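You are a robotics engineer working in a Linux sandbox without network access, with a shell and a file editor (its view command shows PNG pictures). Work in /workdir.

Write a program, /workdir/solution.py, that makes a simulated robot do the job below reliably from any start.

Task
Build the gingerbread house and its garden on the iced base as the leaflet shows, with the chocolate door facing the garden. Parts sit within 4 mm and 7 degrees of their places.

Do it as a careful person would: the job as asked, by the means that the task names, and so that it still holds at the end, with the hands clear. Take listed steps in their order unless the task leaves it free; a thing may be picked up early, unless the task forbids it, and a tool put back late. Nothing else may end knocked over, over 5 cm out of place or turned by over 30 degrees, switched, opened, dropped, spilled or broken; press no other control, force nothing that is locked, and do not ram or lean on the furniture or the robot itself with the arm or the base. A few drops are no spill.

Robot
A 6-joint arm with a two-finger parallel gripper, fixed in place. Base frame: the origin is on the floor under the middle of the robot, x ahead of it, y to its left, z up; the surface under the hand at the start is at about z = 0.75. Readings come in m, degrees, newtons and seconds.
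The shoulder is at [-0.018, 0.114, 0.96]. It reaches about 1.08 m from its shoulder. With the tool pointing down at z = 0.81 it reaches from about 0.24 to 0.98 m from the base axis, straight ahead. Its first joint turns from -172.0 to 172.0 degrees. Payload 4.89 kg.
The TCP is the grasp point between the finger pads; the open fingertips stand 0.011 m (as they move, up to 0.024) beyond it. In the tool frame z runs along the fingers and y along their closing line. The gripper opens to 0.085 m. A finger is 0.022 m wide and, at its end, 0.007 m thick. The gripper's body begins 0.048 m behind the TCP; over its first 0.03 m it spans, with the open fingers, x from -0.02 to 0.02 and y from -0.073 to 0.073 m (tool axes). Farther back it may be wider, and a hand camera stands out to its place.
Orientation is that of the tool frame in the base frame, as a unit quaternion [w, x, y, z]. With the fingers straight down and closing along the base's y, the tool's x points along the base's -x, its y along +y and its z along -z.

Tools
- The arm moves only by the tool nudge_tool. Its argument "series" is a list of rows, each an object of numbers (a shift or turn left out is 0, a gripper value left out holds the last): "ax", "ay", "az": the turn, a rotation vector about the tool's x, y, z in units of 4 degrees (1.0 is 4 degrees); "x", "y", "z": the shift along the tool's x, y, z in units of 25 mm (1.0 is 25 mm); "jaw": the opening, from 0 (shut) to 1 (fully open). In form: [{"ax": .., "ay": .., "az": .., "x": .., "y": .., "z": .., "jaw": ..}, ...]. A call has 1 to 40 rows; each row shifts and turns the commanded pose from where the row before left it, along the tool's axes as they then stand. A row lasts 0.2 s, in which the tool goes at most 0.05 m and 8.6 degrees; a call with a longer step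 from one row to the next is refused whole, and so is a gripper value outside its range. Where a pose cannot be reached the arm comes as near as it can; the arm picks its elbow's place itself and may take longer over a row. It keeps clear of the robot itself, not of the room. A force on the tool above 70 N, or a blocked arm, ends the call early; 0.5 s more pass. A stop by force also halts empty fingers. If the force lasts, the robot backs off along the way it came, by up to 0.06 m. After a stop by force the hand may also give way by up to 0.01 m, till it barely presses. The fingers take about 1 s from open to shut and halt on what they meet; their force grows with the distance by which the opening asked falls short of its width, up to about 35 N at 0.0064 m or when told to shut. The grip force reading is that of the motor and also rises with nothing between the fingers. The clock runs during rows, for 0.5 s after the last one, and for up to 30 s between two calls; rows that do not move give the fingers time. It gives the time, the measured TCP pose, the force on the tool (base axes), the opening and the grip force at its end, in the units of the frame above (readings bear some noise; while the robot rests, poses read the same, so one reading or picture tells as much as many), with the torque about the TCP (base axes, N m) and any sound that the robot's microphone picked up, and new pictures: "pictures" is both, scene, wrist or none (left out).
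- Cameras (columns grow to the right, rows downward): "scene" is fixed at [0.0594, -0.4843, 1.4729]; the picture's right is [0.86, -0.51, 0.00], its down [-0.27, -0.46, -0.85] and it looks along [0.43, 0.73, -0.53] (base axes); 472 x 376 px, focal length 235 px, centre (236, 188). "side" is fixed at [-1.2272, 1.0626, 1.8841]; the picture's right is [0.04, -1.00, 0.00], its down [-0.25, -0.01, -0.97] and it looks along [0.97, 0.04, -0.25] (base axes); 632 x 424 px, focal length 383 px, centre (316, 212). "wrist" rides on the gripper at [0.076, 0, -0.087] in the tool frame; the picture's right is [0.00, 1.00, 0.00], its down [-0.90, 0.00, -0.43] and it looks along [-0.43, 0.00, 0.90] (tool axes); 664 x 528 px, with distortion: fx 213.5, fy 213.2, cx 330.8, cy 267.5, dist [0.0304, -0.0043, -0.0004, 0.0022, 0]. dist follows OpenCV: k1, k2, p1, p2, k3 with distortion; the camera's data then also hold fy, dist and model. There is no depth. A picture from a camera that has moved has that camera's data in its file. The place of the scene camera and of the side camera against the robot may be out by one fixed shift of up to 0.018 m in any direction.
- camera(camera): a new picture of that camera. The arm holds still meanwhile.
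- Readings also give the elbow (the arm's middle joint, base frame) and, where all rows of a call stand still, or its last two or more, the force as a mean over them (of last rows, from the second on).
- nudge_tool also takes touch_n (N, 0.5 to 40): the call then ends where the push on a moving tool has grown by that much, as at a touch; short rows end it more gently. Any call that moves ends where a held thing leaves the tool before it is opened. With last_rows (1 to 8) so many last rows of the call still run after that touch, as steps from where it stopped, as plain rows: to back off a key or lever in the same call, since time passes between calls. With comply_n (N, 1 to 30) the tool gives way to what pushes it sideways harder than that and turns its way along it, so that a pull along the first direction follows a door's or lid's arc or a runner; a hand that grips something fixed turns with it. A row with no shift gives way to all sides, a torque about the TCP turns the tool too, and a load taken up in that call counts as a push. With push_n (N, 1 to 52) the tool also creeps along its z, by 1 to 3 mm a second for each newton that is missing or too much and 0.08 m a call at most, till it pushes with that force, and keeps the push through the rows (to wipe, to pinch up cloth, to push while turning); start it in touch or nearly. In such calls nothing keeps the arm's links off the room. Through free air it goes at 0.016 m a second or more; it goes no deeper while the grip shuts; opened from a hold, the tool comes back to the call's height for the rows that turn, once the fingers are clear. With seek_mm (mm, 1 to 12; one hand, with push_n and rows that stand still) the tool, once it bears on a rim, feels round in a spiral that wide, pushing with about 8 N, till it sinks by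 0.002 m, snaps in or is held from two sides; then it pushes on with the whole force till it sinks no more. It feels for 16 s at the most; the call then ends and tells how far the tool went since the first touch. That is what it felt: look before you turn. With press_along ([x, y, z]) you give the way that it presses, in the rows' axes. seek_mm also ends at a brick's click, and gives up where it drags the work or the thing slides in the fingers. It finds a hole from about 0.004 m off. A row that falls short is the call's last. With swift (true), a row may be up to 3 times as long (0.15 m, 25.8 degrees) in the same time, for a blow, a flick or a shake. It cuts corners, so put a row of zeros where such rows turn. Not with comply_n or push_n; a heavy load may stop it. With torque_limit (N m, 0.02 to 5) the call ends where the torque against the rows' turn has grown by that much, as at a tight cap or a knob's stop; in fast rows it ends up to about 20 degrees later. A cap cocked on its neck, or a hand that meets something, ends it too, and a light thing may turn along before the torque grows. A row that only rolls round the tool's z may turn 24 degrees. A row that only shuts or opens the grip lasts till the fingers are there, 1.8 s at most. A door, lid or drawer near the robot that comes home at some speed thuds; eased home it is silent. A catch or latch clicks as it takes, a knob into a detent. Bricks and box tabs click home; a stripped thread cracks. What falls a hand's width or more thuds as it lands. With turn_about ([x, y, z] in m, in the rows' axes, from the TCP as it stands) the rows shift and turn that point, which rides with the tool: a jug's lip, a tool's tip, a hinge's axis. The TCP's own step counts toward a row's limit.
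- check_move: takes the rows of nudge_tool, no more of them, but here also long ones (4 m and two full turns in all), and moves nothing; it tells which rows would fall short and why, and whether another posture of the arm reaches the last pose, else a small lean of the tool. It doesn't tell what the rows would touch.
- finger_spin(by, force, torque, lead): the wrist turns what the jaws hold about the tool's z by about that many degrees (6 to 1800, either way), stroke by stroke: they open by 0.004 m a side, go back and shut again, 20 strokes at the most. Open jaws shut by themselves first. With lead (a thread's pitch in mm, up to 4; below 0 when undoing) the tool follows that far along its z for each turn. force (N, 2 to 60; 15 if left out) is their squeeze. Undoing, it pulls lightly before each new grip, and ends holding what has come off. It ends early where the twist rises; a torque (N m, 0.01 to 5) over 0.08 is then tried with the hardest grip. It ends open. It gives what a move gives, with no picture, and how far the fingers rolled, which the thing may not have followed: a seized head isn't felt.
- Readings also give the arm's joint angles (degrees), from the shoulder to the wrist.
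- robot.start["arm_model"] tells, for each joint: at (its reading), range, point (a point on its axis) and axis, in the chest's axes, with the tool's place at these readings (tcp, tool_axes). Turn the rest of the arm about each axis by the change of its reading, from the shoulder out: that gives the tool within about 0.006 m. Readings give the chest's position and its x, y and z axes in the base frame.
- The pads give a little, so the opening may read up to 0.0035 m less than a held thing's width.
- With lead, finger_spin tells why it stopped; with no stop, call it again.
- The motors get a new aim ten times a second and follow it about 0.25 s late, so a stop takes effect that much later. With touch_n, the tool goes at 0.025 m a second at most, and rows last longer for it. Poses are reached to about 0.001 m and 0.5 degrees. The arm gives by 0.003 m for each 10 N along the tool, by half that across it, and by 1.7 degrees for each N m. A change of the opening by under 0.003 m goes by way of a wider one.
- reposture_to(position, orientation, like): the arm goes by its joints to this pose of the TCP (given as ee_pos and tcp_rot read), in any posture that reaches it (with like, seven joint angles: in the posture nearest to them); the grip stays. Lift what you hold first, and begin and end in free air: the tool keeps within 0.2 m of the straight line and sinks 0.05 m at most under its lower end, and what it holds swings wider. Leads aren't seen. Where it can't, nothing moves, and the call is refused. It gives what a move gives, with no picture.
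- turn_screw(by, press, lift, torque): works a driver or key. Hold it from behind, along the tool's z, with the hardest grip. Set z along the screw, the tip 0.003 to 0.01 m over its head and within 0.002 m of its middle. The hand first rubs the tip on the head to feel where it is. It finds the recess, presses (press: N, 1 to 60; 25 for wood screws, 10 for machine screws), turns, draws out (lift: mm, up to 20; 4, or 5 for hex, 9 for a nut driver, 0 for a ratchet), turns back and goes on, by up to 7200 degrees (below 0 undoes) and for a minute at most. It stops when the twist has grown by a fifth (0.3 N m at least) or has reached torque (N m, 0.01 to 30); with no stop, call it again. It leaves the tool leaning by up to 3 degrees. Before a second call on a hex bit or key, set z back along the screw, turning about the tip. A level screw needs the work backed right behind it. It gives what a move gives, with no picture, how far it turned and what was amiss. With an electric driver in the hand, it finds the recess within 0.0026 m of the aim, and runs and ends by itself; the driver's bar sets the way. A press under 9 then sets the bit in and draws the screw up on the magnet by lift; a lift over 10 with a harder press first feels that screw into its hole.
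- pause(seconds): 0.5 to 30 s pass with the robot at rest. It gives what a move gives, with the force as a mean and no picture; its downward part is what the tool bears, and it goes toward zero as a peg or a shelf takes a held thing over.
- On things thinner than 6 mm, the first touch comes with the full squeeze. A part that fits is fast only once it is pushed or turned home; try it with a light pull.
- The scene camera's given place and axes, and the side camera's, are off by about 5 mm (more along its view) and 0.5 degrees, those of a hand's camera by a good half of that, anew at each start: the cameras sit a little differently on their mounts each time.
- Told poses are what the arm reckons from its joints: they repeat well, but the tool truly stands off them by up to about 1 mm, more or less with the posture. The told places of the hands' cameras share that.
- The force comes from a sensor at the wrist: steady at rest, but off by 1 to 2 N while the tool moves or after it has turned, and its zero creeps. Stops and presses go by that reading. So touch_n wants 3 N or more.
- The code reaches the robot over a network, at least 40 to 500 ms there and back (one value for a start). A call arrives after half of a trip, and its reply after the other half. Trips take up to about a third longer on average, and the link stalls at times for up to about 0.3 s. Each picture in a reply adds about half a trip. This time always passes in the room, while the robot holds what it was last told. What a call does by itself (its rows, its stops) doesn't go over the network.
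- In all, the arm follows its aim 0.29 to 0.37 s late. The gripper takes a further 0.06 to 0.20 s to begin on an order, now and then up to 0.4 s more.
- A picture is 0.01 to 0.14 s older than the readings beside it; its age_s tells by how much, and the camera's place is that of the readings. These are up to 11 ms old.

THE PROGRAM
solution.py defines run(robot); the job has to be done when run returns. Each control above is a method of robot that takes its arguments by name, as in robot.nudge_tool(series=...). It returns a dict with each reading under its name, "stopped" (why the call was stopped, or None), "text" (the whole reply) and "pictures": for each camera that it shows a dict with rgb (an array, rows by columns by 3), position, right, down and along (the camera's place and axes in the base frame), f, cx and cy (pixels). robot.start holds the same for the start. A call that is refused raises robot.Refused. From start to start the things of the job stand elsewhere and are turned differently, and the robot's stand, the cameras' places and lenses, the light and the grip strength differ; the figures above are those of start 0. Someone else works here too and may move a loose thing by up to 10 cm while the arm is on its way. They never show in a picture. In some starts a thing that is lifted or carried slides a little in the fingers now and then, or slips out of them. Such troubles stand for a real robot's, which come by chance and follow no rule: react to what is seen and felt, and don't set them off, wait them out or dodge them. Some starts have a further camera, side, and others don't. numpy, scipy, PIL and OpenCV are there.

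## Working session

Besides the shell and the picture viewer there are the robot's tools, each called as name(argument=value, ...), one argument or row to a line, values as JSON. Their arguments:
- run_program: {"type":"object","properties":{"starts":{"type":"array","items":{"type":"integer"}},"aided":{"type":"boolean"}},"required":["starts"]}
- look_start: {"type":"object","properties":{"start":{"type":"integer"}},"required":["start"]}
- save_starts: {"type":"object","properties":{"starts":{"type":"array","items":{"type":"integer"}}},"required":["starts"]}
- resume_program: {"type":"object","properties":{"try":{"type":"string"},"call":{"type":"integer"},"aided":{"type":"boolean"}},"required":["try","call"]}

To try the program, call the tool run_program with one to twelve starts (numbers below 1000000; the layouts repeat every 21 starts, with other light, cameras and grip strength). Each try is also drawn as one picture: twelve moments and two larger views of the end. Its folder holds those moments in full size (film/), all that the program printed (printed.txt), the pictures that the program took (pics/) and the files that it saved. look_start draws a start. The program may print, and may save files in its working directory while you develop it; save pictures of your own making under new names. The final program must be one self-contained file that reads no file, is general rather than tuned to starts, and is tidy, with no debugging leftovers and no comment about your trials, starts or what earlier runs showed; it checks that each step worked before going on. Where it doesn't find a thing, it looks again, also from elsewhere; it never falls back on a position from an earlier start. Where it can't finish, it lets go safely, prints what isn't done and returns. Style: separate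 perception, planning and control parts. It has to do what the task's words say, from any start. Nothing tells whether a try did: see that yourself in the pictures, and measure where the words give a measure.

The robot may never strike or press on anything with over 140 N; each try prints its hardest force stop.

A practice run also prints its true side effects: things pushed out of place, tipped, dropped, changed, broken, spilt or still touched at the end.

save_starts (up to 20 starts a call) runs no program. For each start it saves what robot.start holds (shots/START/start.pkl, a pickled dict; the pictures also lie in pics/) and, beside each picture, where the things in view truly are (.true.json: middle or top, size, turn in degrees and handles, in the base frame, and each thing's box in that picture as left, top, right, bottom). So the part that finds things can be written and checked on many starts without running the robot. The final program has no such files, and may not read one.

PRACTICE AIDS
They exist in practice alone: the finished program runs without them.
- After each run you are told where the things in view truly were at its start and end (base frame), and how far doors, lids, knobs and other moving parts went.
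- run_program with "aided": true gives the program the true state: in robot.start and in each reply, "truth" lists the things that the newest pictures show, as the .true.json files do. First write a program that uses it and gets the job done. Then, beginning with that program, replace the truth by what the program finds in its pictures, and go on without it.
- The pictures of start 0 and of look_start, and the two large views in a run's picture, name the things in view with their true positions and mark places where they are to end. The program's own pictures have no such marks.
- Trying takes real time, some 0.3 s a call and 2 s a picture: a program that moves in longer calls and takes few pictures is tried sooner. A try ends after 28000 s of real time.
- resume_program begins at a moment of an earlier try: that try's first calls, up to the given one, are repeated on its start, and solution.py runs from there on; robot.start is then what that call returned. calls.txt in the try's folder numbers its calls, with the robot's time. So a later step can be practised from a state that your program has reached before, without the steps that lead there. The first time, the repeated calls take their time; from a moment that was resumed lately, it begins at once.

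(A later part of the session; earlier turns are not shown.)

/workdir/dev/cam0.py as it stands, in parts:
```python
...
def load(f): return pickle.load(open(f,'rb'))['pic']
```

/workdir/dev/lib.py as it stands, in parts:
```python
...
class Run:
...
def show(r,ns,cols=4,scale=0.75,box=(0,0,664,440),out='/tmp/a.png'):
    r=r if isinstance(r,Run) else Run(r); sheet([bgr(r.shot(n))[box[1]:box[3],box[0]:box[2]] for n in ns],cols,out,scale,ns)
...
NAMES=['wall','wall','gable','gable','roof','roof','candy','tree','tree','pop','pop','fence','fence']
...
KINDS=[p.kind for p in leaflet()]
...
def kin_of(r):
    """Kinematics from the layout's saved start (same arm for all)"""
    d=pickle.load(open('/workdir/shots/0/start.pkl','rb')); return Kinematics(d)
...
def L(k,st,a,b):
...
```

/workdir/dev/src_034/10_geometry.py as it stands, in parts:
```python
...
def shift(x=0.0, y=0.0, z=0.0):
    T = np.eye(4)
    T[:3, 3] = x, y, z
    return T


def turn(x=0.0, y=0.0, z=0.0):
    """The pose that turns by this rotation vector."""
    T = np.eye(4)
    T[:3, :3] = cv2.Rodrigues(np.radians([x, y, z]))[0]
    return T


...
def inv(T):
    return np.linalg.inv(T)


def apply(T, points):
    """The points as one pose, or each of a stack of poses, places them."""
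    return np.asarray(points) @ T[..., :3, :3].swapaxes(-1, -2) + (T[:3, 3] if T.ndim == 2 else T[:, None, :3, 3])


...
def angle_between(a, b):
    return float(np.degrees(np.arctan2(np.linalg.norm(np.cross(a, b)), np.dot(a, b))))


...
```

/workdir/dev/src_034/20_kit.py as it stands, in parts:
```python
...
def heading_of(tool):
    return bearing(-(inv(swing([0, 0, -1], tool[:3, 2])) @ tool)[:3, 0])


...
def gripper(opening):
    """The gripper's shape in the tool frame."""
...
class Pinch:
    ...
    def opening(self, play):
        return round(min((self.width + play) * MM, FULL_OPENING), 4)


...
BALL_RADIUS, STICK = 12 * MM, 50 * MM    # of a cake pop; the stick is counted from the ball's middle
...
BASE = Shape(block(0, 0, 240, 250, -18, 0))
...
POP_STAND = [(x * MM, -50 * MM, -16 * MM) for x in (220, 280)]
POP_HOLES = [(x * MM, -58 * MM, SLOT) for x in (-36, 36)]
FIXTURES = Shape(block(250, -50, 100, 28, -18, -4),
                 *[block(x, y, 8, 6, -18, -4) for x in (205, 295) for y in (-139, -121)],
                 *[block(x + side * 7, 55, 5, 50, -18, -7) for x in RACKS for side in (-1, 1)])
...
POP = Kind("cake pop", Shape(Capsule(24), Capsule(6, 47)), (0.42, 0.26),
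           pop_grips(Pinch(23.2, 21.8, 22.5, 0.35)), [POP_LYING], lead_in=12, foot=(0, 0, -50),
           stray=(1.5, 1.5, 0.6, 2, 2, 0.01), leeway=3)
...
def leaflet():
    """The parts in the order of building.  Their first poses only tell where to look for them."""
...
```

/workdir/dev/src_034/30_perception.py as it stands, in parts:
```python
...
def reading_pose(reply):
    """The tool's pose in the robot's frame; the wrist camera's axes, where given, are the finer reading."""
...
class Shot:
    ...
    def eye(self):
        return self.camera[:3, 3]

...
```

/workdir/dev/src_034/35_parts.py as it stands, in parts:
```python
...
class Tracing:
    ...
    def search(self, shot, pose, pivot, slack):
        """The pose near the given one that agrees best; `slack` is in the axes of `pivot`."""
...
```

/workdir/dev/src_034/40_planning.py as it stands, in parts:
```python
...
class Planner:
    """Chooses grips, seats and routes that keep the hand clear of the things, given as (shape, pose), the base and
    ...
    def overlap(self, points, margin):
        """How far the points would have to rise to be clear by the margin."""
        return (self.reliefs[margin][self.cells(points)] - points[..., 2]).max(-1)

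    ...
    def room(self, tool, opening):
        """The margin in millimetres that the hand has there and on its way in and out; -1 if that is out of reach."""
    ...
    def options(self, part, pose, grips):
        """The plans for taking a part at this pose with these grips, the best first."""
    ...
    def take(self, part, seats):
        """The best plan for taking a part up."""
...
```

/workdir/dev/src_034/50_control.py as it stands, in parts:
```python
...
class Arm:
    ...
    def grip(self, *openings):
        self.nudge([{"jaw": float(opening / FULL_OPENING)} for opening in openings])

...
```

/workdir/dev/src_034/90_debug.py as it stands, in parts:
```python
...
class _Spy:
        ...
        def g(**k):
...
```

```bash
cd /workdir/dev; cat > /tmp/t.py <<'E'
from lib import *
L(34,206,305,360)
E
python3 - < /tmp/t.py | cut -c1-170
```

```text
 #305 n19 [263.9 -50.1 102.0] h90 l13 F[0.5, 2.1, -0.6] w0.0357 g0.1 
fit cake pop [280.16 -49.90 34.00 -0.12 0.19 0.00] [ 0.25 0.27 -0.00 -0.31 0.29 -0.00] 1.0 grip 6 0.
 #306 n3 [266.3 -50.1 95.8] h90 l13 F[0.4, 2.0, -0.8] w0.0357 g0.0 
 #307 n12 [277.2 -50.0 48.4] h90 l13 F[-0.1, -0.3, 0.2] w0.0357 g0.1 T4 
 #308 n1 [277.2 -50.0 48.3] h90 l13 F[0.0, -0.1, 0.1] w0.0221 g0.8 
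 #309 p [277.2 -50.0 48.3] h90 l13 F[0.1, -0.1, 0.1] w0.0221 g0.7 seconds=0.5 
 #310 p [277.2 -50.0 48.3] h90 l13 F[-0.1, -0.1, 0.2] w0.0221 g0.6 seconds=0.5 
 #311 p [277.2 -50.0 48.3] h90 l13 F[0.0, -0.1, 0.2] w0.0221 g1.2 seconds=0.5 
 #312 c [277.2 -50.0 48.3] h90 l13 F[0.0, -0.1, 0.1] w0.0221 g0.8 taken 
 #313 n5 [275.8 -49.4 63.2] h90 l13 F[0.0, 0.1, -0.6] w0.0221 g0.6 
 follow 0.96 [-0.03 0.01 0.30 -0.16 -0.27 -0.04] 0.97
 follow 0.96 [-0.01 0.01 0.29 -0.19 -0.18 -0.05] 0.97
 #314 n11 [228.4 -89.9 51.7] h88 l13 F[0.6, 0.1, 0.1] w0.0221 g0.9 T5 
 follow 0.86 [-0.09 0.01 0.50 -0.04 -0.30 -0.01] 0.9
 follow 0.86 [-0.06 0.01 0.49 -0.04 -0.14 -0.01] 0.89
 #315 n13 [ 152.3 -105.3 51.4] h84 l13 F[0.2, 0.0, 0.0] w0.0221 g0.6 T5 
 follow 0.81 [-0.07 0.01 0.56 -0.10 -0.30 -0.02] 0.87
 follow 0.81 [-0.04 0.01 0.52 -0.11 -0.16 -0.03] 0.89
 #316 n12 [ 91.3 -89.5 69.7] h81 l12 F[0.2, -0.3, 0.2] w0.0221 g0.4 T5 
 follow 0.82 [-0.19 0.01 0.76 -0.17 -0.46 -0.04] 0.87
 follow 0.82 [-0.16 0.01 0.74 -0.21 -0.28 -0.05] 0.88
 #317 n13 [ 15.0 -64.8 69.9] h78 l13 F[0.3, 0.5, -0.7] w0.0221 g0.8 T5 
 follow 0.77 [-0.20 -0.01 1.11 -0.10 -9.30 -0.02] 0.83
 follow 0.77 [-0.21 -0.01 1.09 -0.12 -0.13 -0.03] 0.79
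 #318 n12 [-39.4 -57.0 69.9] h75 l13 F[0.0, 0.5, 0.6] w0.0221 g1.1 T5 
 follow 0.79 [-0.20 -0.01 0.98 -0.07 -0.20 -0.02] 0.84
 follow 0.79 [-0.19 -0.00 0.96 -0.10 -0.11 -0.02] 0.83
 #319 n4 [-39.2 -56.9 67.1] h75 l13 F[0.3, 0.1, 0.3] w0.0221 g1.0 
 #320 n4 [-38.7 -58.1 67.6] h75 l13 F[-0.3, -0.1, 0.4] w0.0221 g0.1 
 #321 n4 [-39.1 -57.2 67.5] h75 l13 F[-0.5, 0.1, 0.0] w0.0221 g0.4 
 #322 n7 [-39.5 -56.9 60.0] h75 l13 F[0.2, 0.2, 0.2] w0.0221 g0.5 T5 
 follow 0.7 [-0.20 0.00 1.09 -0.01 -0.27 -0.00] 0.85
 follow 0.85 [ 0.02 0.00 0.02 -0.00 0.02 -0.00] 0.85
 seated [-0.50 0.16 8.28 0.24 -0.24 0.06] [-0.29 0.38 8.28 -0.29 0.38 8.28] True
 #323 n7 [-39.5 -56.5 58.8] h75 l13 F[-0.2, -0.3, 0.6] w0.0221 g1.1 T5 STOP 5: the force on the tool changed by as much  
 follow 0.89 [ 0.05 -0.00 -0.00 -0.00 -0.37 -0.00] 0.9
 follow 0.89 [ 0.09 -0.00 -0.04 -0.05 -0.15 -0.01] 0.87
 seated [-0.57 0.52 7.07 0.21 -0.06 0.07] [-0.52 0.70 7.07 -0.52 0.70 7.07] True
 #324 n4 [-39.1 -57.6 70.0] h75 l13 F[-0.5, 0.0, -0.9] w0.0221 g0.5 
 follow 0.79 [ 0.07 -0.00 -0.06 -0.12 0.47 -0.03] 0.81
 follow 0.79 [ 0.01 -0.00 -0.03 -0.07 0.23 -0.01] 0.82
 #325 n4 [-37.0 -57.9 66.1] h75 l13 F[-0.3, 0.0, -0.4] w0.0221 g0.5 
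 #326 n4 [-37.6 -56.8 65.8] h75 l13 F[-0.3, -0.1, -0.3] w0.0221 g0.2 
 #327 n4 [-37.6 -57.1 66.5] h75 l13 F[-0.1, -0.2, -0.3] w0.0221 g0.8 
 #328 n7 [-37.5 -57.5 59.4] h75 l13 F[-0.2, -0.1, 0.6] w0.0221 g0.3 T5 
 follow 0.45 [-1.00 0.01 4.37 0.03 6.58 0.01] 0.71
 follow 0.71 [ 0.00 0.00 -0.00 0.00 0.03 0.00] 0.7
 seated [ 0.41 -0.02 12.05 -0.13 6.15 0.06] [-4.95 -0.14 12.34 -4.95 -0.14 12.34] True
 #329 n3 [-36.5 -57.4 65.6] h75 l20 F[-0.5, 0.3, -0.5] w0.0221 g0.4 
 follow 0.66 [-0.21 -0.00 0.36 0.05 4.32 0.02] 0.73
 follow 0.66 [-0.05 -0.01 0.10 -0.12 -0.15 -0.04] 0.65
 #330 n4 [-39.9 -55.5 64.1] h75 l19 F[-0.3, -0.5, 5.2] w0.0221 g0.0 
 #331 n4 [-40.4 -55.5 63.7] h75 l19 F[0.2, -0.6, 8.3] w0.0221 g0.0 
 #332 n4 [-40.8 -56.0 63.1] h75 l19 F[0.0, -0.9, 12.6] w0.0216 g0.0 
 #333 n4 [-40.2 -55.7 63.1] h75 l18 F[-1.0, -0.3, 15.4] w0.0221 g0.0 
 #334 n4 [-39.9 -56.3 62.4] h75 l18 F[-1.0, 0.0, 17.2] w0.0221 g0.1 
 #335 n4 [-39.5 -56.3 62.3] h75 l18 F[-1.5, 0.1, 17.8] w0.0221 g0.0 
 #336 n7 [-38.9 -57.1 47.0] h75 l20 F[0.2, 0.1, 0.8] w0.0221 g0.0 T5 heard: crash 
 follow 0.52 [-0.48 0.01 1.34 -0.01 -0.99 -0.00] 0.83
 follow 0.83 [-0.01 0.00 0.01 -0.01 -0.02 -0.00] 0.84
 seated [-0.50 0.17 1.07 -0.18 -1.24 0.08] [ 0.58 0.02 1.08 0.58 0.02 1.08] True
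 #337 n7 [-38.7 -57.2 39.9] h75 l20 F[0.2, -0.4, 0.5] w0.0221 g0.2 T5 
 follow 0.43 [-2.14 0.01 6.45 0.04 4.81 0.01] 0.64
 follow 0.64 [-0.01 -0.01 0.05 0.03 0.05 0.01] 0.65
 seated [-2.57 0.18 0.38 -0.16 3.58 0.09] [-5.68 0.05 0.47 -5.68 0.05 0.47] True
 #338 n4 [-38.0 -56.2 58.0] h75 l23 F[0.2, 0.0, -0.8] w0.0221 g0.7 
 follow 0.56 [ 0.13 -0.01 -0.25 -0.09 2.89 -0.04] 0.62
 follow 0.56 [-0.20 0.02 0.38 0.10 0.08 0.04] 0.7
 #339 n4 [-36.6 -59.2 52.8] h75 l23 F[-0.1, -0.1, -0.6] w0.0221 g0.2 
 #340 n4 [-35.9 -58.9 53.0] h75 l23 F[-0.1, 0.2, -0.8] w0.0221 g0.5 
 #341 n4 [-36.1 -60.3 53.0] h75 l23 F[0.1, -0.1, -0.6] w0.0221 g0.6 
 #342 n4 [-36.6 -59.3 53.3] h75 l23 F[0.0, -0.3, -0.6] w0.0221 g0.4 
 #343 n7 [-36.6 -58.9 46.0] h75 l23 F[0.1, -0.1, 0.2] w0.0221 g0.3 T5 
 follow 0.58 [-2.17 0.01 5.33 0.03 4.34 0.01] 0.6
 follow 0.58 [-2.10 -0.01 5.16 -0.07 -0.10 -0.03] 0.55
 seated [-0.21 -1.14 7.53 -0.18 -0.01 -0.29] [-0.20 -1.30 7.53 -0.20 -1.30 7.53] True
 #344 n7 [-36.6 -59.0 39.0] h75 l23 F[0.0, -0.2, 0.6] w0.0221 g0.1 T5 
 follow 0.41 [-5.40 0.03 12.40 0.01 1.82 0.00] 0.7
 follow 0.7 [ 0.05 -0.01 0.07 0.01 0.10 0.01] 0.64
 seated [-5.54 -1.10 12.93 -0.17 1.81 -0.31] [-7.11 -1.24 12.95 -7.11 -1.24 12.95] True
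 #345 n3 [-31.1 -61.0 44.4] h75 l25 F[-0.3, 0.5, -0.4] w0.0221 g0.2 
 follow 0.68 [ 0.10 -0.01 -0.00 -0.00 -0.71 -0.00] 0.7
 follow 0.68 [ 0.17 -0.00 -0.02 -0.05 -0.15 -0.02] 0.7
trouble: it has slipped in the fingers
 landing [280.16 -49.90 34.00 -0.12 0.19 0.00]
 #346 n40 [ 185.8 -103.3 72.6] h86 l15 F[0.1, -0.4, 0.5] w0.0221 g0.2 T8 
 #347 n16 [276.9 -50.2 73.5] h90 l13 F[0.1, -0.7, 0.6] w0.0221 g0.1 T8 
 #348 n3 [276.8 -50.3 73.5] h90 l13 F[-0.3, -0.1, -0.1] w0.0221 g0.1 T5 
 #349 n15 [277.6 -49.8 48.3] h90 l13 F[0.2, -0.1, 0.0] w0.0221 g0.7 T3 
 #350 n1 [277.6 -49.6 48.6] h90 l13 F[0.3, -0.2, -0.2] w0.026 g0.0 
 #351 n1 [277.5 -49.6 48.6] h90 l13 F[0.3, -0.2, -0.5] w0.03 g0.1 
 #352 n7 [264.6 -49.1 102.9] h90 l13 F[0.4, 0.2, -0.7] w0.03 g0.1 
 #353 n13 [ 0.6 -19.1 188.9] h90 l10 F[1.1, -0.7, 0.6] w0.0399 g0.0 
 #354 n13 [296.1 -50.6 103.0] h90 l13 F[1.7, -1.0, 0.8] w0.0349 g0.1 
fit cake pop [280.90 -50.67 33.99 0.77 1.03 0.00] [ 0.74 -0.78 -0.01 0.89 0.84 0.00] 0.0 grip 7 0.03
trouble: it is not where it was
 #355 n13 [ 0.6 -20.1 189.7] h90 l10 F[1.5, -1.1, 0.3] w0.0399 g0.1 
 #356 n12 [279.8 -28.9 139.3] h90 l0 F[0.6, -0.5, 0.4] w0.0399 g0.1 
 #357 n7 [ 252.5 54.2 90.4] h90 l10 F[0.8, -0.8, 0.3] w0.0399 g0.0 
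 #358 n6 [ 294.0 39.3 90.4] h90 l10 F[0.8, -0.4, 0.3] w0.0399 g0.0 
 #359 n8 [301.9 -34.7 90.1] h90 l5 F[0.3, 0.1, -0.2] w0.0399 g0.0 
search cake pop [ 302.24 14.82 8.14] [303.63 21.26 -5.39 41.87 -60.92 59.80] 0.94
TROUBLE there is no room to grip it
 #360 n5 [301.8 -34.8 199.7] h90 l5 F[0.0, -0.9, -0.7] w0.0399 g0.0 T8 
real time 1469.613 cpu 121.577 3.13.15 (main, Aug 5 2026, 12:25:43) [GCC 15.3.0]
```

```bash
cd /workdir/dev; cat > /tmp/t.py <<'E'
from lib import *
import glob
for d in sorted(glob.glob('/workdir/runs/03[2-4]_start*')):
    r=Run(d); out=[]
    for n,c in r.calls.items():
        s=c['args'].get('series') or []
        if s and all(list(x)==['jaw'] for x in s):
            ask=s[-1]['jaw']*85
            if ask<6.5: out.append('%s%.1f/%.0f'%('+'*(len(s)>1),c['width']*1000,c['gripper_force']))
            if ask<6.5: a0=ask
    print(d[-12:],'%.1f'%a0,' '.join(out[:16]))
E
python3 - < /tmp/t.py | cut -c1-200; cat ev_dent.py | head -20
```

```text
032_start112 4.5 7.6/17 7.6/16 7.6/17 7.6/16
032_start114 4.5 7.6/17 7.6/18 7.6/18 7.3/17
032_start116 4.5 7.2/20 7.2/19 7.5/19 7.5/18
032_start118 4.5 6.8/22 7.1/7 6.8/23 7.1/8 6.8/23 6.8/22 7.1/8 6.8/22 6.8/7 6.8/22 7.7/9 7.7/8 7.1/22
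032_start119 4.5 7.5/17 7.5/16 7.5/7 7.5/16 7.5/15 7.5/7 7.5/16 7.5/16
032_start120 4.5 7.2/25 6.7/25 6.7/25 7.5/10
033_start100 5.4 7.5/20 +7.5/6 7.5/7 7.5/7
033_start101 5.4 7.6/7 7.6/7 7.6/7 7.6/7 7.6/7
033_start102 5.4 7.6/8 7.3/22 +7.3/7 7.6/6
033_start103 5.4 7.6/19 7.6/5 7.6/7 7.6/6 7.6/7
033_start104 5.4 7.6/19 +7.6/19 +7.6/19 7.6/20 +7.6/20 +7.6/19 7.6/19 7.6/18 7.6/6
033_start105 5.4 6.7/27 +6.7/30 +6.5/32 +6.7/6 7.7/8 6.5/27 +6.0/32 +6.0/35 +6.0/2 +6.0/4 6.5/1 +6.0/6 6.5/26 +6.0/33 +6.5/1 +6.5/0
034_start205 5.4 7.6/8 7.6/8 7.6/8 7.6/8
034_start206 5.4 6.7/29 +6.7/32 +6.3/34 +6.3/36 +6.7/7 7.6/10 6.1/27 +5.7/37 +6.1/0 +6.1/0 +5.7/4 +6.1/0 +5.7/0 +6.1/0 +6.1/0 +6.1/0
034_start207 5.4 7.2/26 +7.2/8 6.8/26 +6.4/30 +6.4/6 7.6/11 6.8/25 +6.4/30 +6.0/32 +6.4/1 +6.0/5
034_start208 5.4 7.3/22 +7.5/7 7.5/8 7.5/9 7.5/8
034_start209 5.4 7.5/8 7.3/23 +7.3/8 6.8/24 +6.8/26 +6.5/28 +6.5/30 +6.5/29 +6.5/5 7.5/8
034_start210 5.4 7.2/25 +7.2/24 +7.2/25 +7.2/25 +7.2/26 +7.2/24 +7.2/8 7.2/26 +7.2/8 7.2/26 +7.2/8 7.2/23 +7.2/8 6.7/23 +6.7/25 +6.5/26
from lib import *
import lib; lib.note=lambda *a:0
rows=[]
for k in map(int,sys.argv[1:]):
  for d in sorted(glob.glob('/workdir/runs/%03d_*'%k)):
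    r=Run(d); seen=set()
    for i,n0,held,ns in holds_of(r):
        if i in (9,10,4,5,6) or i in seen or not ns: continue
        seen.add(i)
        n=max(m for m in r.pics if m<n0); m=min([m for m in r.pics if m>ns[-1]],default=None)
        if m is None: continue
        sw=[]
        for q,c in ((n,r.calls[n0]),(m,r.calls[m])):
            p=c['parts'][i]
            if p is None: break
            oth=[(BASE,np.eye(4)),(FIXTURES,np.eye(4))]+[(KINDS[j].shape,x) for j,x in enumerate(c['parts']) if x is not None and j!=i]
            v,s=refine([r.shot(q)],KINDS[i].shape,lambda v:p@step(v),np.zeros(7),np.array([1.]*6),oth); sw.append(v[6])
        if len(sw)==2:
            g=[r.calls[x]['gripper_force'] for x in ns]; peak=max(r.calls[x]['gripper_force'] for x in range(n,ns[-1]))
            rows.append((NAMES[i],peak,np.mean(g),sw[1]-sw[0],r.calls[ns[0]]['width']*1000,r.calls[ns[-1]]['width']*1000,d[-12:]))
```

```bash
cd /workdir/dev; cat > /tmp/t.py <<'E'
from lib import *
show(Run(34,206),[74,92,318,323,329,336],3,0.75,(0,0,664,528))
E
python3 - < /tmp/t.py; grep -A12 '^7[6-9]\b' ../runs/034_start206/calls.txt | head -5 | cut -c1-200; python3 - <<'E'
import pickle
c=pickle.load(open('/workdir/runs/034_start206/calls.pkl','rb'))
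for x in c[75:79]: print(x['n'],x['time'],x['text'].replace('\n',' | ')[:330])
E
```

```text
76 188.9 s nudge_tool
77 190.5 s nudge_tool
78 192.2 s nudge_tool
79 194.0 s nudge_tool
80 195.6 s nudge_tool
76 188.9 time: 188.9 | ee_pos: [0.5195, 0.4919, 0.8409] | tcp_rot: [-0.001, -0.382, 0.924, 0.002] | wrist_force: [-0.1, 0.2, 0.2] | mean force: [0.03, 0.26, -0.01] | wrist_torque: [-0.04, 0.02, -0.02] | width: 0.0151 | gripper_force: 0.1 | joint angles: [35.4, 34.4, 0.0, 91.0, 125.4, 89.8, -9.5] | elbow: [0.252, 0.1451, 1.3111] | joints 
77 190.5 time: 190.5 | ee_pos: [0.5196, 0.4919, 0.8409] | tcp_rot: [-0.001, -0.382, 0.924, 0.002] | wrist_force: [0.3, 0.0, 0.1] | mean force: [0.18, 0.06, 0.01] | wrist_torque: [-0.06, 0.05, -0.02] | width: 0.0061 | gripper_force: 27.1 | joint angles: [35.4, 34.4, 0.0, 91.0, 125.4, 89.8, -9.5] | elbow: [0.252, 0.1451, 1.3111] | joints a
78 192.2 time: 192.2 | ee_pos: [0.5196, 0.4919, 0.8409] | tcp_rot: [-0.001, -0.382, 0.924, 0.002] | wrist_force: [-0.1, 0.3, 0.2] | mean force: [0.02, 0.22, -0.06] | wrist_torque: [-0.07, 0.03, -0.01] | width: 0.0057 | gripper_force: 36.7 | joint angles: [35.4, 34.4, 0.0, 91.0, 125.4, 89.8, -9.5] | elbow: [0.252, 0.1451, 1.3111] | joints
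79 194.0 time: 194.0 | ee_pos: [0.5196, 0.4919, 0.8409] | tcp_rot: [-0.001, -0.382, 0.924, 0.002] | wrist_force: [0.1, 0.2, 0.0] | mean force: [0.01, 0.26, -0.04] | wrist_torque: [-0.06, 0.05, 0.0] | width: 0.0061 | gripper_force: 0.1 | joint angles: [35.4, 34.4, 0.0, 91.0, 125.4, 89.8, -9.5] | elbow: [0.252, 0.1451, 1.3111] | joints all
```

View /tmp/a.png

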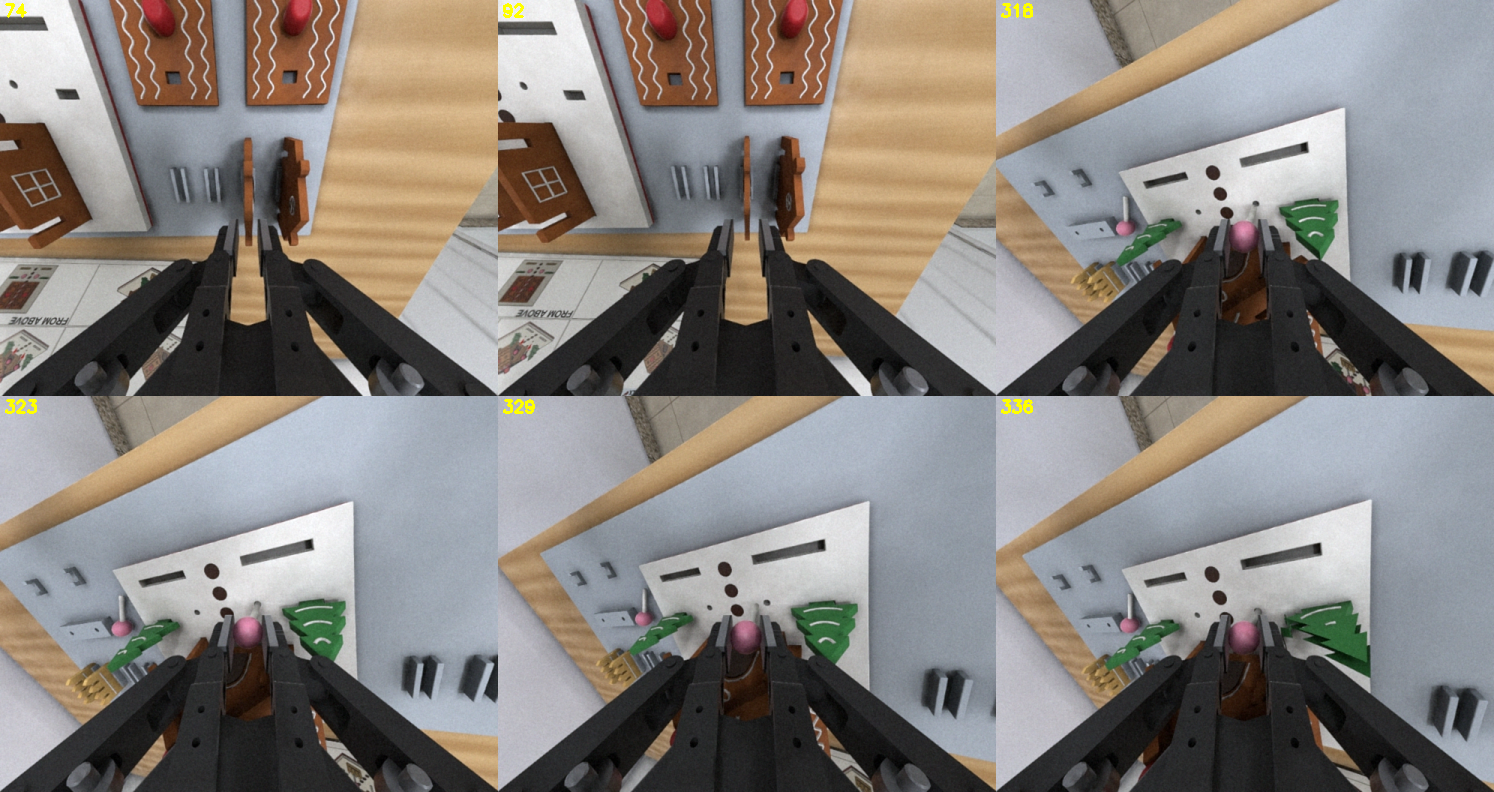

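```bash
cd /workdir/dev; cat > /tmp/t.py <<'E'
from lib import *
import glob,collections
tab=collections.defaultdict(lambda: collections.defaultdict(list))
for d in sorted(glob.glob('/workdir/runs/0[123]*_start*')):
    try: calls=pickle.load(open(d+'/calls.pkl','rb'))
    except Exception: continue
    for c in calls:
        s=c['args'].get('series') or []
        if s and all(list(x)==['jaw'] for x in s):
            ask=round(s[-1]['jaw']*85,1)
            if 5.5<ask<8.3: tab[ask][d.split('/')[-1].replace('_start','/')].append('%s%.1f/%.0f'%('+'*(len(s)>1),c['width']*1000,c['gripper_force']))
for ask in sorted(tab):
    print('ASK',ask)
    for k,v in list(tab[ask].items())[-22:]: print('  ',k,' '.join(v[:17]))
E
python3 - < /tmp/t.py | cut -c1-170
```

```text
ASK 6.0
   021/2 +6.7/0
   021/7 +5.6/1
   031/114 +6.3/0
ASK 6.2
   017/0 7.6/6 7.1/24 7.1/25 7.1/25 7.1/25 7.1/25 7.1/25 7.1/25 7.1/26 7.1/25 7.1/25 7.1/25 7.1/25 7.1/26 6.7/26 6.7/26
   018/0 6.3/0 6.3/0 6.7/0 6.1/0 5.7/0 5.7/0 6.7/0 5.7/0 7.1/0 6.1/0 6.3/0 7.1/25 7.1/25 7.1/25 7.1/26 7.1/26 6.7/26
ASK 6.5
   031/114 +6.3/0
ASK 6.6
   015/0 14.7/35 8.0/5
   015/1 8.0/3 8.0/6
   018/0 7.6/5 7.6/3 7.1/24 7.6/2 7.1/24 7.6/3 7.6/3 7.6/2 7.6/2 7.6/2 7.6/1 7.6/2 7.6/1 7.6/2 7.6/2 7.6/2 7.6/1
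ASK 6.9
   019/2 +8.0/15 +8.0/15 +8.0/15 +8.0/15 +8.0/2 +8.0/15 +8.0/2 +8.0/15 +8.0/4 +8.0/4 +8.0/3 +8.0/15 +8.0/15 +8.0/3 +8.0/14 +8.0/4 +8.0/3
   019/25 +7.9/16 +7.9/16 +7.9/4 +7.9/4 +7.9/16 +7.9/16 +7.9/17 +7.9/2 +7.9/2 +7.9/17 +7.9/17 +7.9/3 +7.9/16 +7.9/3 +7.9/16 +7.9/2 +7.9/16
ASK 7.0
   016/0 +14.7/30 +8.0/6 +8.0/5 +8.0/1 +8.0/0 +8.0/6 +10.1/14
   017/0 6.3/0 7.1/0 6.3/0 6.3/0 7.1/0 6.3/0 7.1/0 6.3/0 6.7/0 8.0/0 7.6/0 7.6/0 7.1/0 6.3/0 6.3/0 6.7/0 6.3/0
   018/0 8.0/2 8.0/1 8.0/1 7.1/24 7.6/2 7.6/2 8.0/1 8.0/0 8.0/0 8.0/0 8.0/0 8.0/0 8.0/0 8.0/1 7.6/1 8.0/1 8.0/1
ASK 7.1
   019/2 +8.0/0 +8.0/0 +8.0/3 +8.0/1 +8.0/2 +8.0/0 +8.0/1 +8.0/1 +8.0/2 +8.0/3 +8.0/2 +8.0/0 +8.0/0 +8.0/0 +8.0/2 +8.0/1 +8.0/0
   019/25 +7.9/0 +7.9/1 +7.9/1 +7.9/0 +7.9/3 +7.9/2 +7.9/1 +7.9/0 +7.9/0 +7.9/3 +7.9/1 +7.9/0 +7.9/0 +7.9/0 +7.9/3 +7.9/0 +7.9/2
ASK 7.2
   016/0 +8.0/3 +8.0/0 +8.0/2 +8.0/0 +8.0/4 +8.0/1 +8.0/5 +8.0/2 +8.4/0 +8.0/0 +8.8/0 +8.8/0
ASK 7.3
   028/111 8.0/5 8.5/0 +8.0/4 8.0/0 +8.0/2 8.0/0 +8.0/3
   029/106 8.0/1 +8.0/1 +8.0/0 +8.0/0 +8.0/2 8.0/1 +8.0/0 +8.0/0 +8.0/1 8.0/0 +8.0/0 +8.0/0 +8.0/2 8.0/0 +8.0/0 +8.4/0 +8.0/4
   029/108 7.9/3 7.9/0 +7.9/0 +7.9/0 +7.9/0 +7.9/5 7.9/6 7.9/1 +7.9/2
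   029/110 8.0/2 8.0/1 +8.0/1 +8.0/1 +8.0/0 +8.0/0 +8.0/5 8.0/2 8.0/0 +8.0/1 +8.4/0 +8.0/0 +8.0/0 +8.4/0 +8.0/4
   030/112 8.0/1 +8.0/1 +8.0/0 +8.0/0 +8.0/0 +8.0/1 +8.0/2 +8.0/0 +8.0/2 8.0/0 +8.0/2
   030/113 8.1/5 8.1/1 +8.1/0 +8.1/4 8.1/0 +8.1/0 +8.4/0 +8.1/5 8.1/0 +8.1/6
   030/114 7.9/0 +7.9/1 +7.9/0 +7.9/1 7.9/0 +7.9/0 +8.3/0 +7.9/2
   030/115 7.9/1 +7.9/0 +7.9/0 +7.9/3 7.9/0 +7.9/0 +7.9/0 +7.9/3 7.9/0 +7.9/0 +7.9/0 +7.9/3 7.9/0 +7.9/0 +7.9/3
   030/116 8.1/2 +8.1/0 +8.1/0 +8.5/0 +8.1/3 8.1/0 +8.1/0 +8.1/0 +8.1/1 +8.1/0 +8.1/0 +8.1/4
   030/117 8.1/3 8.1/1 +8.1/0 +8.1/0 +8.1/0 +8.1/2 8.1/1 +8.1/0 +8.1/2 8.1/0 +8.1/0 +8.1/0 +8.1/3 8.1/0 +8.1/0 +8.1/0 +8.1/4
   032/112 8.0/3 8.0/0 +8.0/1 +8.0/0 +8.0/1 +8.0/0 +8.0/0 +8.0/0 +8.0/3 8.0/0 +8.0/1 +8.0/1 +8.0/2 8.0/2
   032/114 7.9/2 7.9/0 +7.9/0 +7.9/1 +7.9/0 +7.9/0 +8.3/0 +7.9/3 7.9/0 +7.9/0 +8.3/0 +7.9/2 +7.9/0 +7.9/2 7.9/0 +7.9/0 +7.9/0
   032/116 8.1/1 +8.1/0 +8.1/0 +8.5/0 +8.1/3 8.1/0 +8.1/0 +8.1/0 +8.1/2 8.1/2 +8.1/1 +8.1/0 +8.1/4 8.1/0 +8.1/0 +8.1/1 +8.1/3
   032/118 8.0/1 +8.0/2 +8.0/0 +8.0/2 8.0/1 +8.0/2 8.0/1 +8.0/1 +8.0/0 +8.0/2 8.0/0 +8.0/3
   032/119 8.1/0 +8.1/0 +8.1/2 8.1/0 +8.1/0 +8.1/0 +8.1/0 +8.1/0 +8.1/0 +8.1/0 +8.1/2 8.1/3 8.1/0 +8.1/0 +8.1/1 +8.1/0 +8.1/0
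   032/120 8.1/1 8.1/0 +8.1/0 +8.1/1 +8.1/0 +8.1/0 +8.1/4 8.1/1 +8.1/0 +8.1/5 8.1/1 +8.1/22
   034/205 7.9/2 7.9/0 +7.9/0 +7.9/4 7.9/1 +7.9/0 +7.9/2 7.9/0 +7.9/3
   034/206 8.0/3 8.0/1 +8.0/1 +8.0/2 8.0/0 +8.0/0 +8.0/0 +8.0/4
   034/207 8.0/3 8.0/1 +8.0/0 +8.4/0 +8.0/3 8.0/5 8.0/0 +8.0/2
   034/208 8.1/1 +8.1/0 +8.3/0 +8.1/4 8.1/1 +8.1/1 +8.1/0 +8.3/0 +8.1/4 8.1/2 8.1/0 +8.1/0 +8.3/0 +8.1/4
   034/209 8.1/3 8.1/1 +8.1/0 +8.1/5 8.1/5 8.1/1 +8.1/0 +8.1/0 +8.1/0 +8.1/4
   034/210 7.9/2 7.9/1 +7.9/0 +7.9/1 7.9/1 +8.4/0 +7.9/4 7.9/1 +8.4/1 +7.9/4 7.9/1 +7.9/0 +7.9/4
ASK 7.4
   016/0 +8.0/4 +8.0/1 +8.0/1 +8.0/0 +8.0/0 +8.0/3 +22.9/0 +8.4/0 +8.0/3 +8.0/1 +8.0/0 +8.0/2
   018/0 7.6/0 7.6/0 7.1/0 8.4/0 7.1/0 6.7/0 7.6/0 7.1/0 8.0/0 8.4/0 7.1/0 6.3/0 6.7/0 7.6/0 7.6/0 7.1/0
ASK 7.5
   019/2 +8.0/1 +8.0/0 +8.0/0 +8.0/0 +8.0/1 +8.0/0 +8.0/0 +8.0/1 +8.0/1 +8.0/0 +8.0/2 +8.0/0 +8.0/0 +8.0/0 +8.0/0 +8.0/2 +8.0/0
   019/25 +7.9/0 +7.9/0 +7.9/0 +7.9/0 +7.9/0 +7.9/3 +7.9/2 +7.9/0 +7.9/0 +7.9/3 +7.9/0 +7.9/0 +7.9/2 +7.9/1 +7.9/0 +8.3/0 +7.9/2
ASK 7.6
   017/0 7.6/3 7.6/2 7.6/1 8.0/1 8.0/0 8.0/0 8.0/0 8.4/0 7.6/2 8.0/1 8.0/1 8.0/0 7.6/2 7.6/1 7.6/1 8.4/0
ASK 8.0
   023/102 +13.2/18 +13.2/20 +13.2/19 +13.2/18 +13.2/19 +13.2/18 +13.2/19 +13.2/19 +13.2/19 +13.2/18 +13.2/19 +13.2/18 +13.2/18 +13.2/18 +13.2/19 +13.2/18 +13.2/18
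ASK 8.2
   023/102 +13.2/18 +13.2/18 +13.2/19 +13.2/18 +13.2/18 +13.2/18 +13.2/17 +13.2/18 +13.2/16 +13.2/17 +13.2/17 +13.2/18 +13.2/18
```

```bash
cd /workdir/dev; cat > /tmp/t.py <<'E'
import glob,re
for d in sorted(glob.glob('/workdir/runs/029_*')+glob.glob('/workdir/runs/03[0-24]_start*')):
    L=open(d+'/log.txt').read().split('\n'); cur=''; last=''; g=''; t0=0; fol=[]
    for l in L:
        if l.startswith('====='): cur=l[6:]
        if l.startswith('  #'):
            last=l; fol=[]
            if 'taken' in l: t0=float(re.search(r' t([\d.]+)',l)[1]); g=re.search(r' g([\d.]+)',l)[1]
        if l.startswith('   follow'): fol.append(l[10:])
        if l.startswith('trouble: it has slipped') and 'pop' not in cur:
            t=float(re.search(r' t([\d.]+)',last)[1])
            best=max(fol,key=lambda s:float(s.split()[-1])) if fol else ''
            print(d[-12:].replace('_start','/'),cur[:5],last.split()[0],'g',g,'dt %.0f'%(t-t0),re.sub(' +',' ',best),'LEFT' if 'left' in last else '')
E
python3 - < /tmp/t.py | cut -c1-170
```

```text
029/106 wall #29 g 9.7 dt 35  
030/117 wall #38 g 12.7 dt 51  
030/117 gable #111 g 29.6 dt 37 0.38 [-1.37 -0.00 1.25 0.00 -0.47 -0.00] 0.43 
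030/117 tree #257 g 2.6 dt 45 0.33 [ 0.83 0.00 -0.98 -0.00 0.12 0.00] 0.36 
030/117 fence #439 g 3.6 dt 44  
030/117 fence #472 g 3.6 dt 35 0.64 [-0.01 -0.00 -0.17 0.00 -0.00 -0.00] 0.71 
032/118 wall #19 g 22.2 dt 3 -0.03 [-0.12 0.01 14.26 0.00 0.00 -0.00] 0.83 
032/118 wall #42 g 7.3 dt 32 0.69 [-0.26 0.00 -0.41 0.00 1.18 -0.00] 0.71 
032/118 wall #76 g 22.7 dt 47  
032/118 wall #102 g 7.6 dt 28  
032/118 wall #115 g 22.8 dt 3 0.05 [ 0.04 0.01 13.44 0.00 -0.00 -0.00] 0.71 
032/118 wall #140 g 21.8 dt 30  
032/118 wall #159 g 7.7 dt 15  
032/118 wall #190 g 22.4 dt 41  
032/118 wall #211 g 7.3 dt 20  
032/119 wall #41 g 15.6 dt 6 0.07 [ 0.04 -0.03 17.33 -0.00 -0.00 -0.00] 0.68 
032/119 wall #70 g 7.3 dt 34  
032/119 gable #138 g 7.3 dt 2 0.12 [ 0.03 0.01 12.91 -0.00 0.00 0.00] 0.98 
032/119 gable #157 g 16.3 dt 20 0.05 [ 3.52 -0.00 -2.15 0.00 3.81 -0.00] 0.21 
034/206 gable #107 g 5.4 dt 34 0.39 [ 0.86 0.00 -0.66 0.00 -0.45 -0.00] 0.43 
034/206 tree #277 g 1.8 dt 25 0.45 [ 1.90 -0.00 -2.47 0.00 4.41 -0.00] 0.77 
034/210 wall #37 g 8.4 dt 33  
034/210 wall #57 g 7.8 dt 16  
034/210 fence #390 g 4.1 dt 51 0.32 [ 2.12 0.00 -1.92 -0.00 -1.54 0.00] 0.48 
```

```bash
cd /workdir/dev; cat > /tmp/t.py <<'E'
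from lib import *
import glob,collections
tab=collections.defaultdict(lambda: collections.defaultdict(list))
for d in sorted(glob.glob('/workdir/runs/0[23]*_start*')):
    try: calls=pickle.load(open(d+'/calls.pkl','rb'))
    except Exception: continue
    for c in calls:
        s=c['args'].get('series') or []
        if s and all(list(x)==['jaw'] for x in s):
            ask=round(s[-1]['jaw']*85,1)
            if ask in (19,10.1,9.5) or ask>35.5 and c['gripper_force']>0.8 or ask==21.8 and c['gripper_force']>4: tab[ask][d.split('/')[-1].replace('_start','/')].append('%s%.1f/%.0f'%('+'*(len(s)>1),c['width']*1000,c['gripper_force']))
for ask in sorted(tab):
    print('ASK',ask,' | '.join(k+' '+' '.join(v[:5]) for k,v in list(tab[ask].items())[-17:]))
E
python3 - < /tmp/t.py | cut -c1-1000
```

```text
ASK 9.5 027/108 13.1/18 | 027/110 13.2/13 13.2/11 | 033/100 13.3/12 13.3/11 13.3/10 13.3/11 13.3/11 | 033/102 13.2/13 13.2/13 13.2/12 13.2/13 13.2/11
ASK 10.1 030/116 12.0/4 | 030/117 11.8/6 | 032/112 12.0/9 | 032/114 11.9/9 | 032/116 12.0/4 | 032/118 12.1/4 | 032/119 12.0/8 | 032/120 11.9/5 | 033/101 12.0/3 | 033/103 12.2/4 12.2/6 | 033/104 12.2/4 | 034/205 11.9/5 | 034/206 12.0/7 | 034/207 12.0/7 | 034/208 12.0/5 | 034/209 12.0/6 | 034/210 12.0/6
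ASK 19.0 030/117 21.5/9 21.5/9 19.6/0 | 032/112 21.6/8 21.6/8 19.6/0 | 032/114 21.5/8 21.5/8 19.5/0 | 032/116 21.6/9 21.6/10 18.9/0 | 032/118 21.6/7 21.6/7 18.9/0 | 032/119 21.9/6 21.9/6 18.9/0 | 032/120 21.5/8 21.5/8 18.3/0 | 033/101 22.0/7 22.0/6 22.0/6 19.6/0 | 033/103 21.7/8 21.7/9 21.7/8 18.6/0 18.6/0 | 033/104 21.7/8 21.7/8 21.7/8 19.8/0 | 033/105 21.6/9 | 034/205 21.6/10 21.6/10 19.4/0 | 034/206 21.6/10 21.6/11 19.5/0 | 034/207 21.6/9 21.6/9 19.6/0 | 034/208 21.6/7 21.6/7 18.7/0 | 034/209 21.6/8 21.6/9 19.5/0 | 034/210 21.6/10 21.6/12 19.7/0
ASK 21.8 030/115 20.5/15 | 030/117 +19.6/25 | 031/114 20.1/16 | 032/112 +20.0/15
ASK 68.5 024/100 +70.9/4 +70.9/5 +70.5/5 +70.5/6 +70.5/5 | 024/103 +70.3/5 +70.3/6 +70.7/5 +70.7/4 +70.3/6 | 024/104 +70.3/5 +70.3/6 +70.3/6 +70.7/5 +70.3/5 | 025/106 +70.7/4 +70.7/5 +70.3/5 +70.3/5 +70.7/4 | 025/108 +70.0/7 +70.4/5 +70.0/6 +70.4/6 +70.7/5 | 025/110 +70.0/5 +70.4/4 +70.4/4 +70.0/5 +70.4/4
ASK 68.9 024/100 +71.2/4 +70.9/5 | 024/103 +70.7/4 | 024/104 +71.1/4 | 025/106 +70.7/4 +71.1/4 | 025/108 +70.4/6 | 025/110 +70.8/3 +70.8/3 +70.8/3
ASK 69.3 024/100 +70.9/4 +71.2/4 | 024/103 +71.1/3 | 024/104 +70.7/4 | 025/106 +71.1/4 +70.7/4 | 025/108 +70.7/4 | 025/110 +70.8/3 +70.4/4 +70.8/3 +70.4/3 +70.4/3
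ASK 69.7 024/100 +71.2/3 +71.2/3 | 024/103 +70.7/4 | 024/104 +71.1/4 | 025/106 +71.1/4 +71.1/3 | 025/108 +71.3/4 +70.4/2 +70.0/1 +70.0/1 | 025/110 +70.8/3 +70.8/2 +70.8/3 +70.8/2 +70.8/3
ASK 70.1 024/100 +71.6/3 +71.6/3 | 024/103 +71.4/2 | 024/104 +71.1/4 | 025/106 +71.4/3 +71.4/2 | 025/108 +71.3/4 +70.4/1 +70.7/1 +70.4/2 | 025/110 +70.8/2 +70.8/2 +70.8/3 +70.8/2 +70.8/1
ASK 70.5 024/100 71.6/3 69.2/14 71.6/3 | 024/103 71.4/3 | 024/104 71.4/3 | 025/106 71.4/3 71.8/2 | 025/108 70.4/6 71.3/3 70.4/1 70.7/1 70.7/1 | 025/110 71.2/2 71.2/3 70.4/4 71.2/2 70.8/2
```

```bash
cd /workdir/dev; cat > /tmp/t.py <<'E'
from lib import *
import lib; lib.note=lambda *a:0
r=Run(34,206); c=r.calls[305]; parts=leaflet()
things=[(BASE,np.eye(4)),(FIXTURES,np.eye(4))]+[(KINDS[i].shape,p) for i,p in enumerate(c['parts']) if p is not None and i!=9]
kin=kin_of(None); P=Planner(kin,r.kit,things); part=parts[9]; part.pose=c['parts'][9]
for pl in P.options(part,part.pose,[g for g in POP.grips if g.final])[:8]:
    print(POP.grips.index(pl.grip),round(pl.cost,1),[P.room(s@pl.grip.tool,pl.grip.pinch.opening(7)) for s in part.seats])
for n in (322,323,330,335):
    tool=inv(r.kit)@reading_pose(r.calls[n]); print(n,[round(P.overlap(apply(tool,gripper(0.0221).skin),m)*1000,1) for m in (1,2,4,7)], P.room(tool,0.0221))
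print(c['parts'][7][:3,3],c['parts'][8][:3,3])
E
python3 - < /tmp/t.py | cut -c1-200
```

```text
6 0.1 [0, 0, 0, 0, 0, 0, 0, 0, 0, 0, -1, 2, 0, 0, 0, 0, 0, 0, 0, 0, 0, 0, 0, 0]
7 0.1 [0, 0, 0, 0, 0, 0, 0, 0, 0, 0, 0, 0, 0, 0, 0, 0, 0, 0, 0, 0, 0, 0, 1, 2]
5 0.2 [1, 2, 0, 0, 0, 0, 0, 0, 0, 0, 0, 0, 0, 0, 0, 0, 0, 0, 0, 0, 0, 0, 0, 0]
4 0.2 [0, 0, 0, 0, 0, 0, 0, 0, 0, 0, 0, 0, -1, 2, 0, 0, 0, 0, 0, 0, 0, 0, 0, 0]
8 0.4 [0, 0, 0, 0, 0, 0, 0, 0, -1, 2, 0, 0, 0, 0, 0, 0, 0, 0, 0, 0, 0, 0, 0, 0]
9 0.4 [0, 0, 0, 0, 0, 0, 0, 0, 0, 0, 0, 0, 0, 0, 0, 0, 0, 0, 0, 0, 1, 2, 0, 0]
3 0.6 [0, 0, 1, 2, 0, 0, 0, 0, 0, 0, 0, 0, 0, 0, 0, 0, 0, 0, 0, 0, 0, 0, 0, 0]
2 0.6 [0, 0, 0, 0, 0, 0, 0, 0, 0, 0, 0, 0, 0, 0, -1, 2, 0, 0, 0, 0, 0, 0, 0, 0]
322 [np.float64(0.1), np.float64(0.6), np.float64(2.8), np.float64(5.8)] 0
323 [np.float64(-0.1), np.float64(1.6), np.float64(3.8), np.float64(7.0)] 1
330 [np.float64(0.8), np.float64(2.2), np.float64(3.2), np.float64(6.5)] 0
335 [np.float64(1.9), np.float64(2.4), np.float64(4.3), np.float64(6.8)] 0
[-0.09 -0.05 -0.01] [ 0.09 -0.05 -0.01]
```

```bash
cd /workdir/dev; cat ed.py; cat > /tmp/t.py <<'E'
from lib import *
import lib,glob; lib.note=lambda *a:0
kin=kin_of(None); kits={}
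for d in sorted(glob.glob('/workdir/runs/03*_start*')):
    st=int(d.split('start')[1]); kits[st%21]=Run(d).kit
print(sorted(kits)); pickle.dump(kits,open('kits.pkl','wb'))
G=[g for g in POP.grips[24:] if g.final]; print(len(G))
for lay in sorted(kits)[::2]:
    parts=leaflet()
    for p in parts[:9]: p.pose=p.seats[0]
    things=[(BASE,np.eye(4)),(FIXTURES,np.eye(4))]+[(p.kind.shape,p.pose) for p in parts if p.kind is not POP]
    P=Planner(kin,kits[lay],things); out=[]
    for sock in [*POP_STAND,*POP_HOLES]:
        pose=shift(*sock)@turn(z=-90)@shift(z=STICK)
        pl=P.options(parts[9],pose,G)
        t=pose@pl[0].grip.tool
        out.append('%d c%.1f h%.0f l%.0f %s'%(len(pl),pl[0].cost,heading_of(t),angle_between(t[:3,2],[0,0,-1]),[max(P.room(s@pl[0].grip.tool,0.0302) for s in q.seats) for q in parts[9:11]]))
    print(lay,' | '.join(out))
# rooms at the seats of the other parts
for lay in (0,8,17):
    parts=leaflet(); out=[]
    for i,p in enumerate(parts):
        if p.kind is not POP:
            things=[(BASE,np.eye(4)),(FIXTURES,np.eye(4))]+[(q.kind.shape,q.pose) for q in parts if q is not p and (q.kind is not POP or i>10)]
            P=Planner(kin,kits[lay],things); pl=P.take(p,p.seats)
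            out.append((NAMES[i],[P.room(s@pl.grip.tool,pl.grip.pinch.opening(7)) for s in p.seats]))
        p.pose=p.seats[0]
    print(out)
E
python3 - < /tmp/t.py | cut -c1-260
```

```text
import re
def sub(f,a,b,count=1):
    s=open('/workdir/src/'+f).read()
    assert s.count(a)>=1,(f,a[:60])
    assert count==0 or s.count(a)==count,(f,a[:60],s.count(a))
    open('/workdir/src/'+f,'w').write(s.replace(a,b))
def swap(f,start,end,new):
    """replace from the line that begins with start up to (not including) end"""
    s=open('/workdir/src/'+f).read()
    assert s.count(start)==1,(f,start,s.count(start))
    i=s.index(start); j=len(s) if end is None else s.index(end,i+len(start))
    open('/workdir/src/'+f,'w').write(s[:i]+new+s[j:])
[0, 7, 8, 9, 10, 11, 12, 13, 14, 15, 16, 17, 18, 19, 20]
16
0 16 c0.0 h79 l40 [7, 7] | 13 c0.0 h79 l40 [7, 7] | 27 c0.0 h79 l40 [7, 7] | 35 c0.2 h101 l40 [7, 7]
8 16 c0.0 h79 l40 [7, 7] | 13 c0.0 h79 l40 [7, 7] | 27 c0.0 h79 l40 [7, 7] | 35 c0.2 h101 l40 [7, 7]
10 16 c0.0 h79 l40 [7, 7] | 13 c0.0 h79 l40 [7, 7] | 27 c0.0 h79 l40 [7, 7] | 35 c0.2 h101 l40 [7, 7]
12 16 c0.0 h79 l40 [7, 7] | 13 c0.0 h79 l40 [7, 7] | 35 c0.0 h79 l40 [7, 7] | 35 c0.2 h101 l40 [7, 7]
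14 16 c0.0 h79 l40 [7, 7] | 13 c0.0 h79 l40 [7, 7] | 35 c0.0 h79 l40 [7, 7] | 35 c0.2 h101 l40 [7, 7]
16 16 c0.0 h79 l40 [7, 7] | 13 c0.0 h79 l40 [7, 7] | 35 c0.0 h79 l40 [7, 7] | 35 c0.2 h101 l40 [7, 7]
18 16 c0.0 h79 l40 [7, 4] | 13 c0.0 h79 l40 [7, 4] | 2 c1.0 h81 l33 [7, 7] | 15 c5.5 h85 l29 [7, 4]Traceback (most recent call last):
  File "<stdin>", line 16, in <module>
IndexError: list index out of range
```

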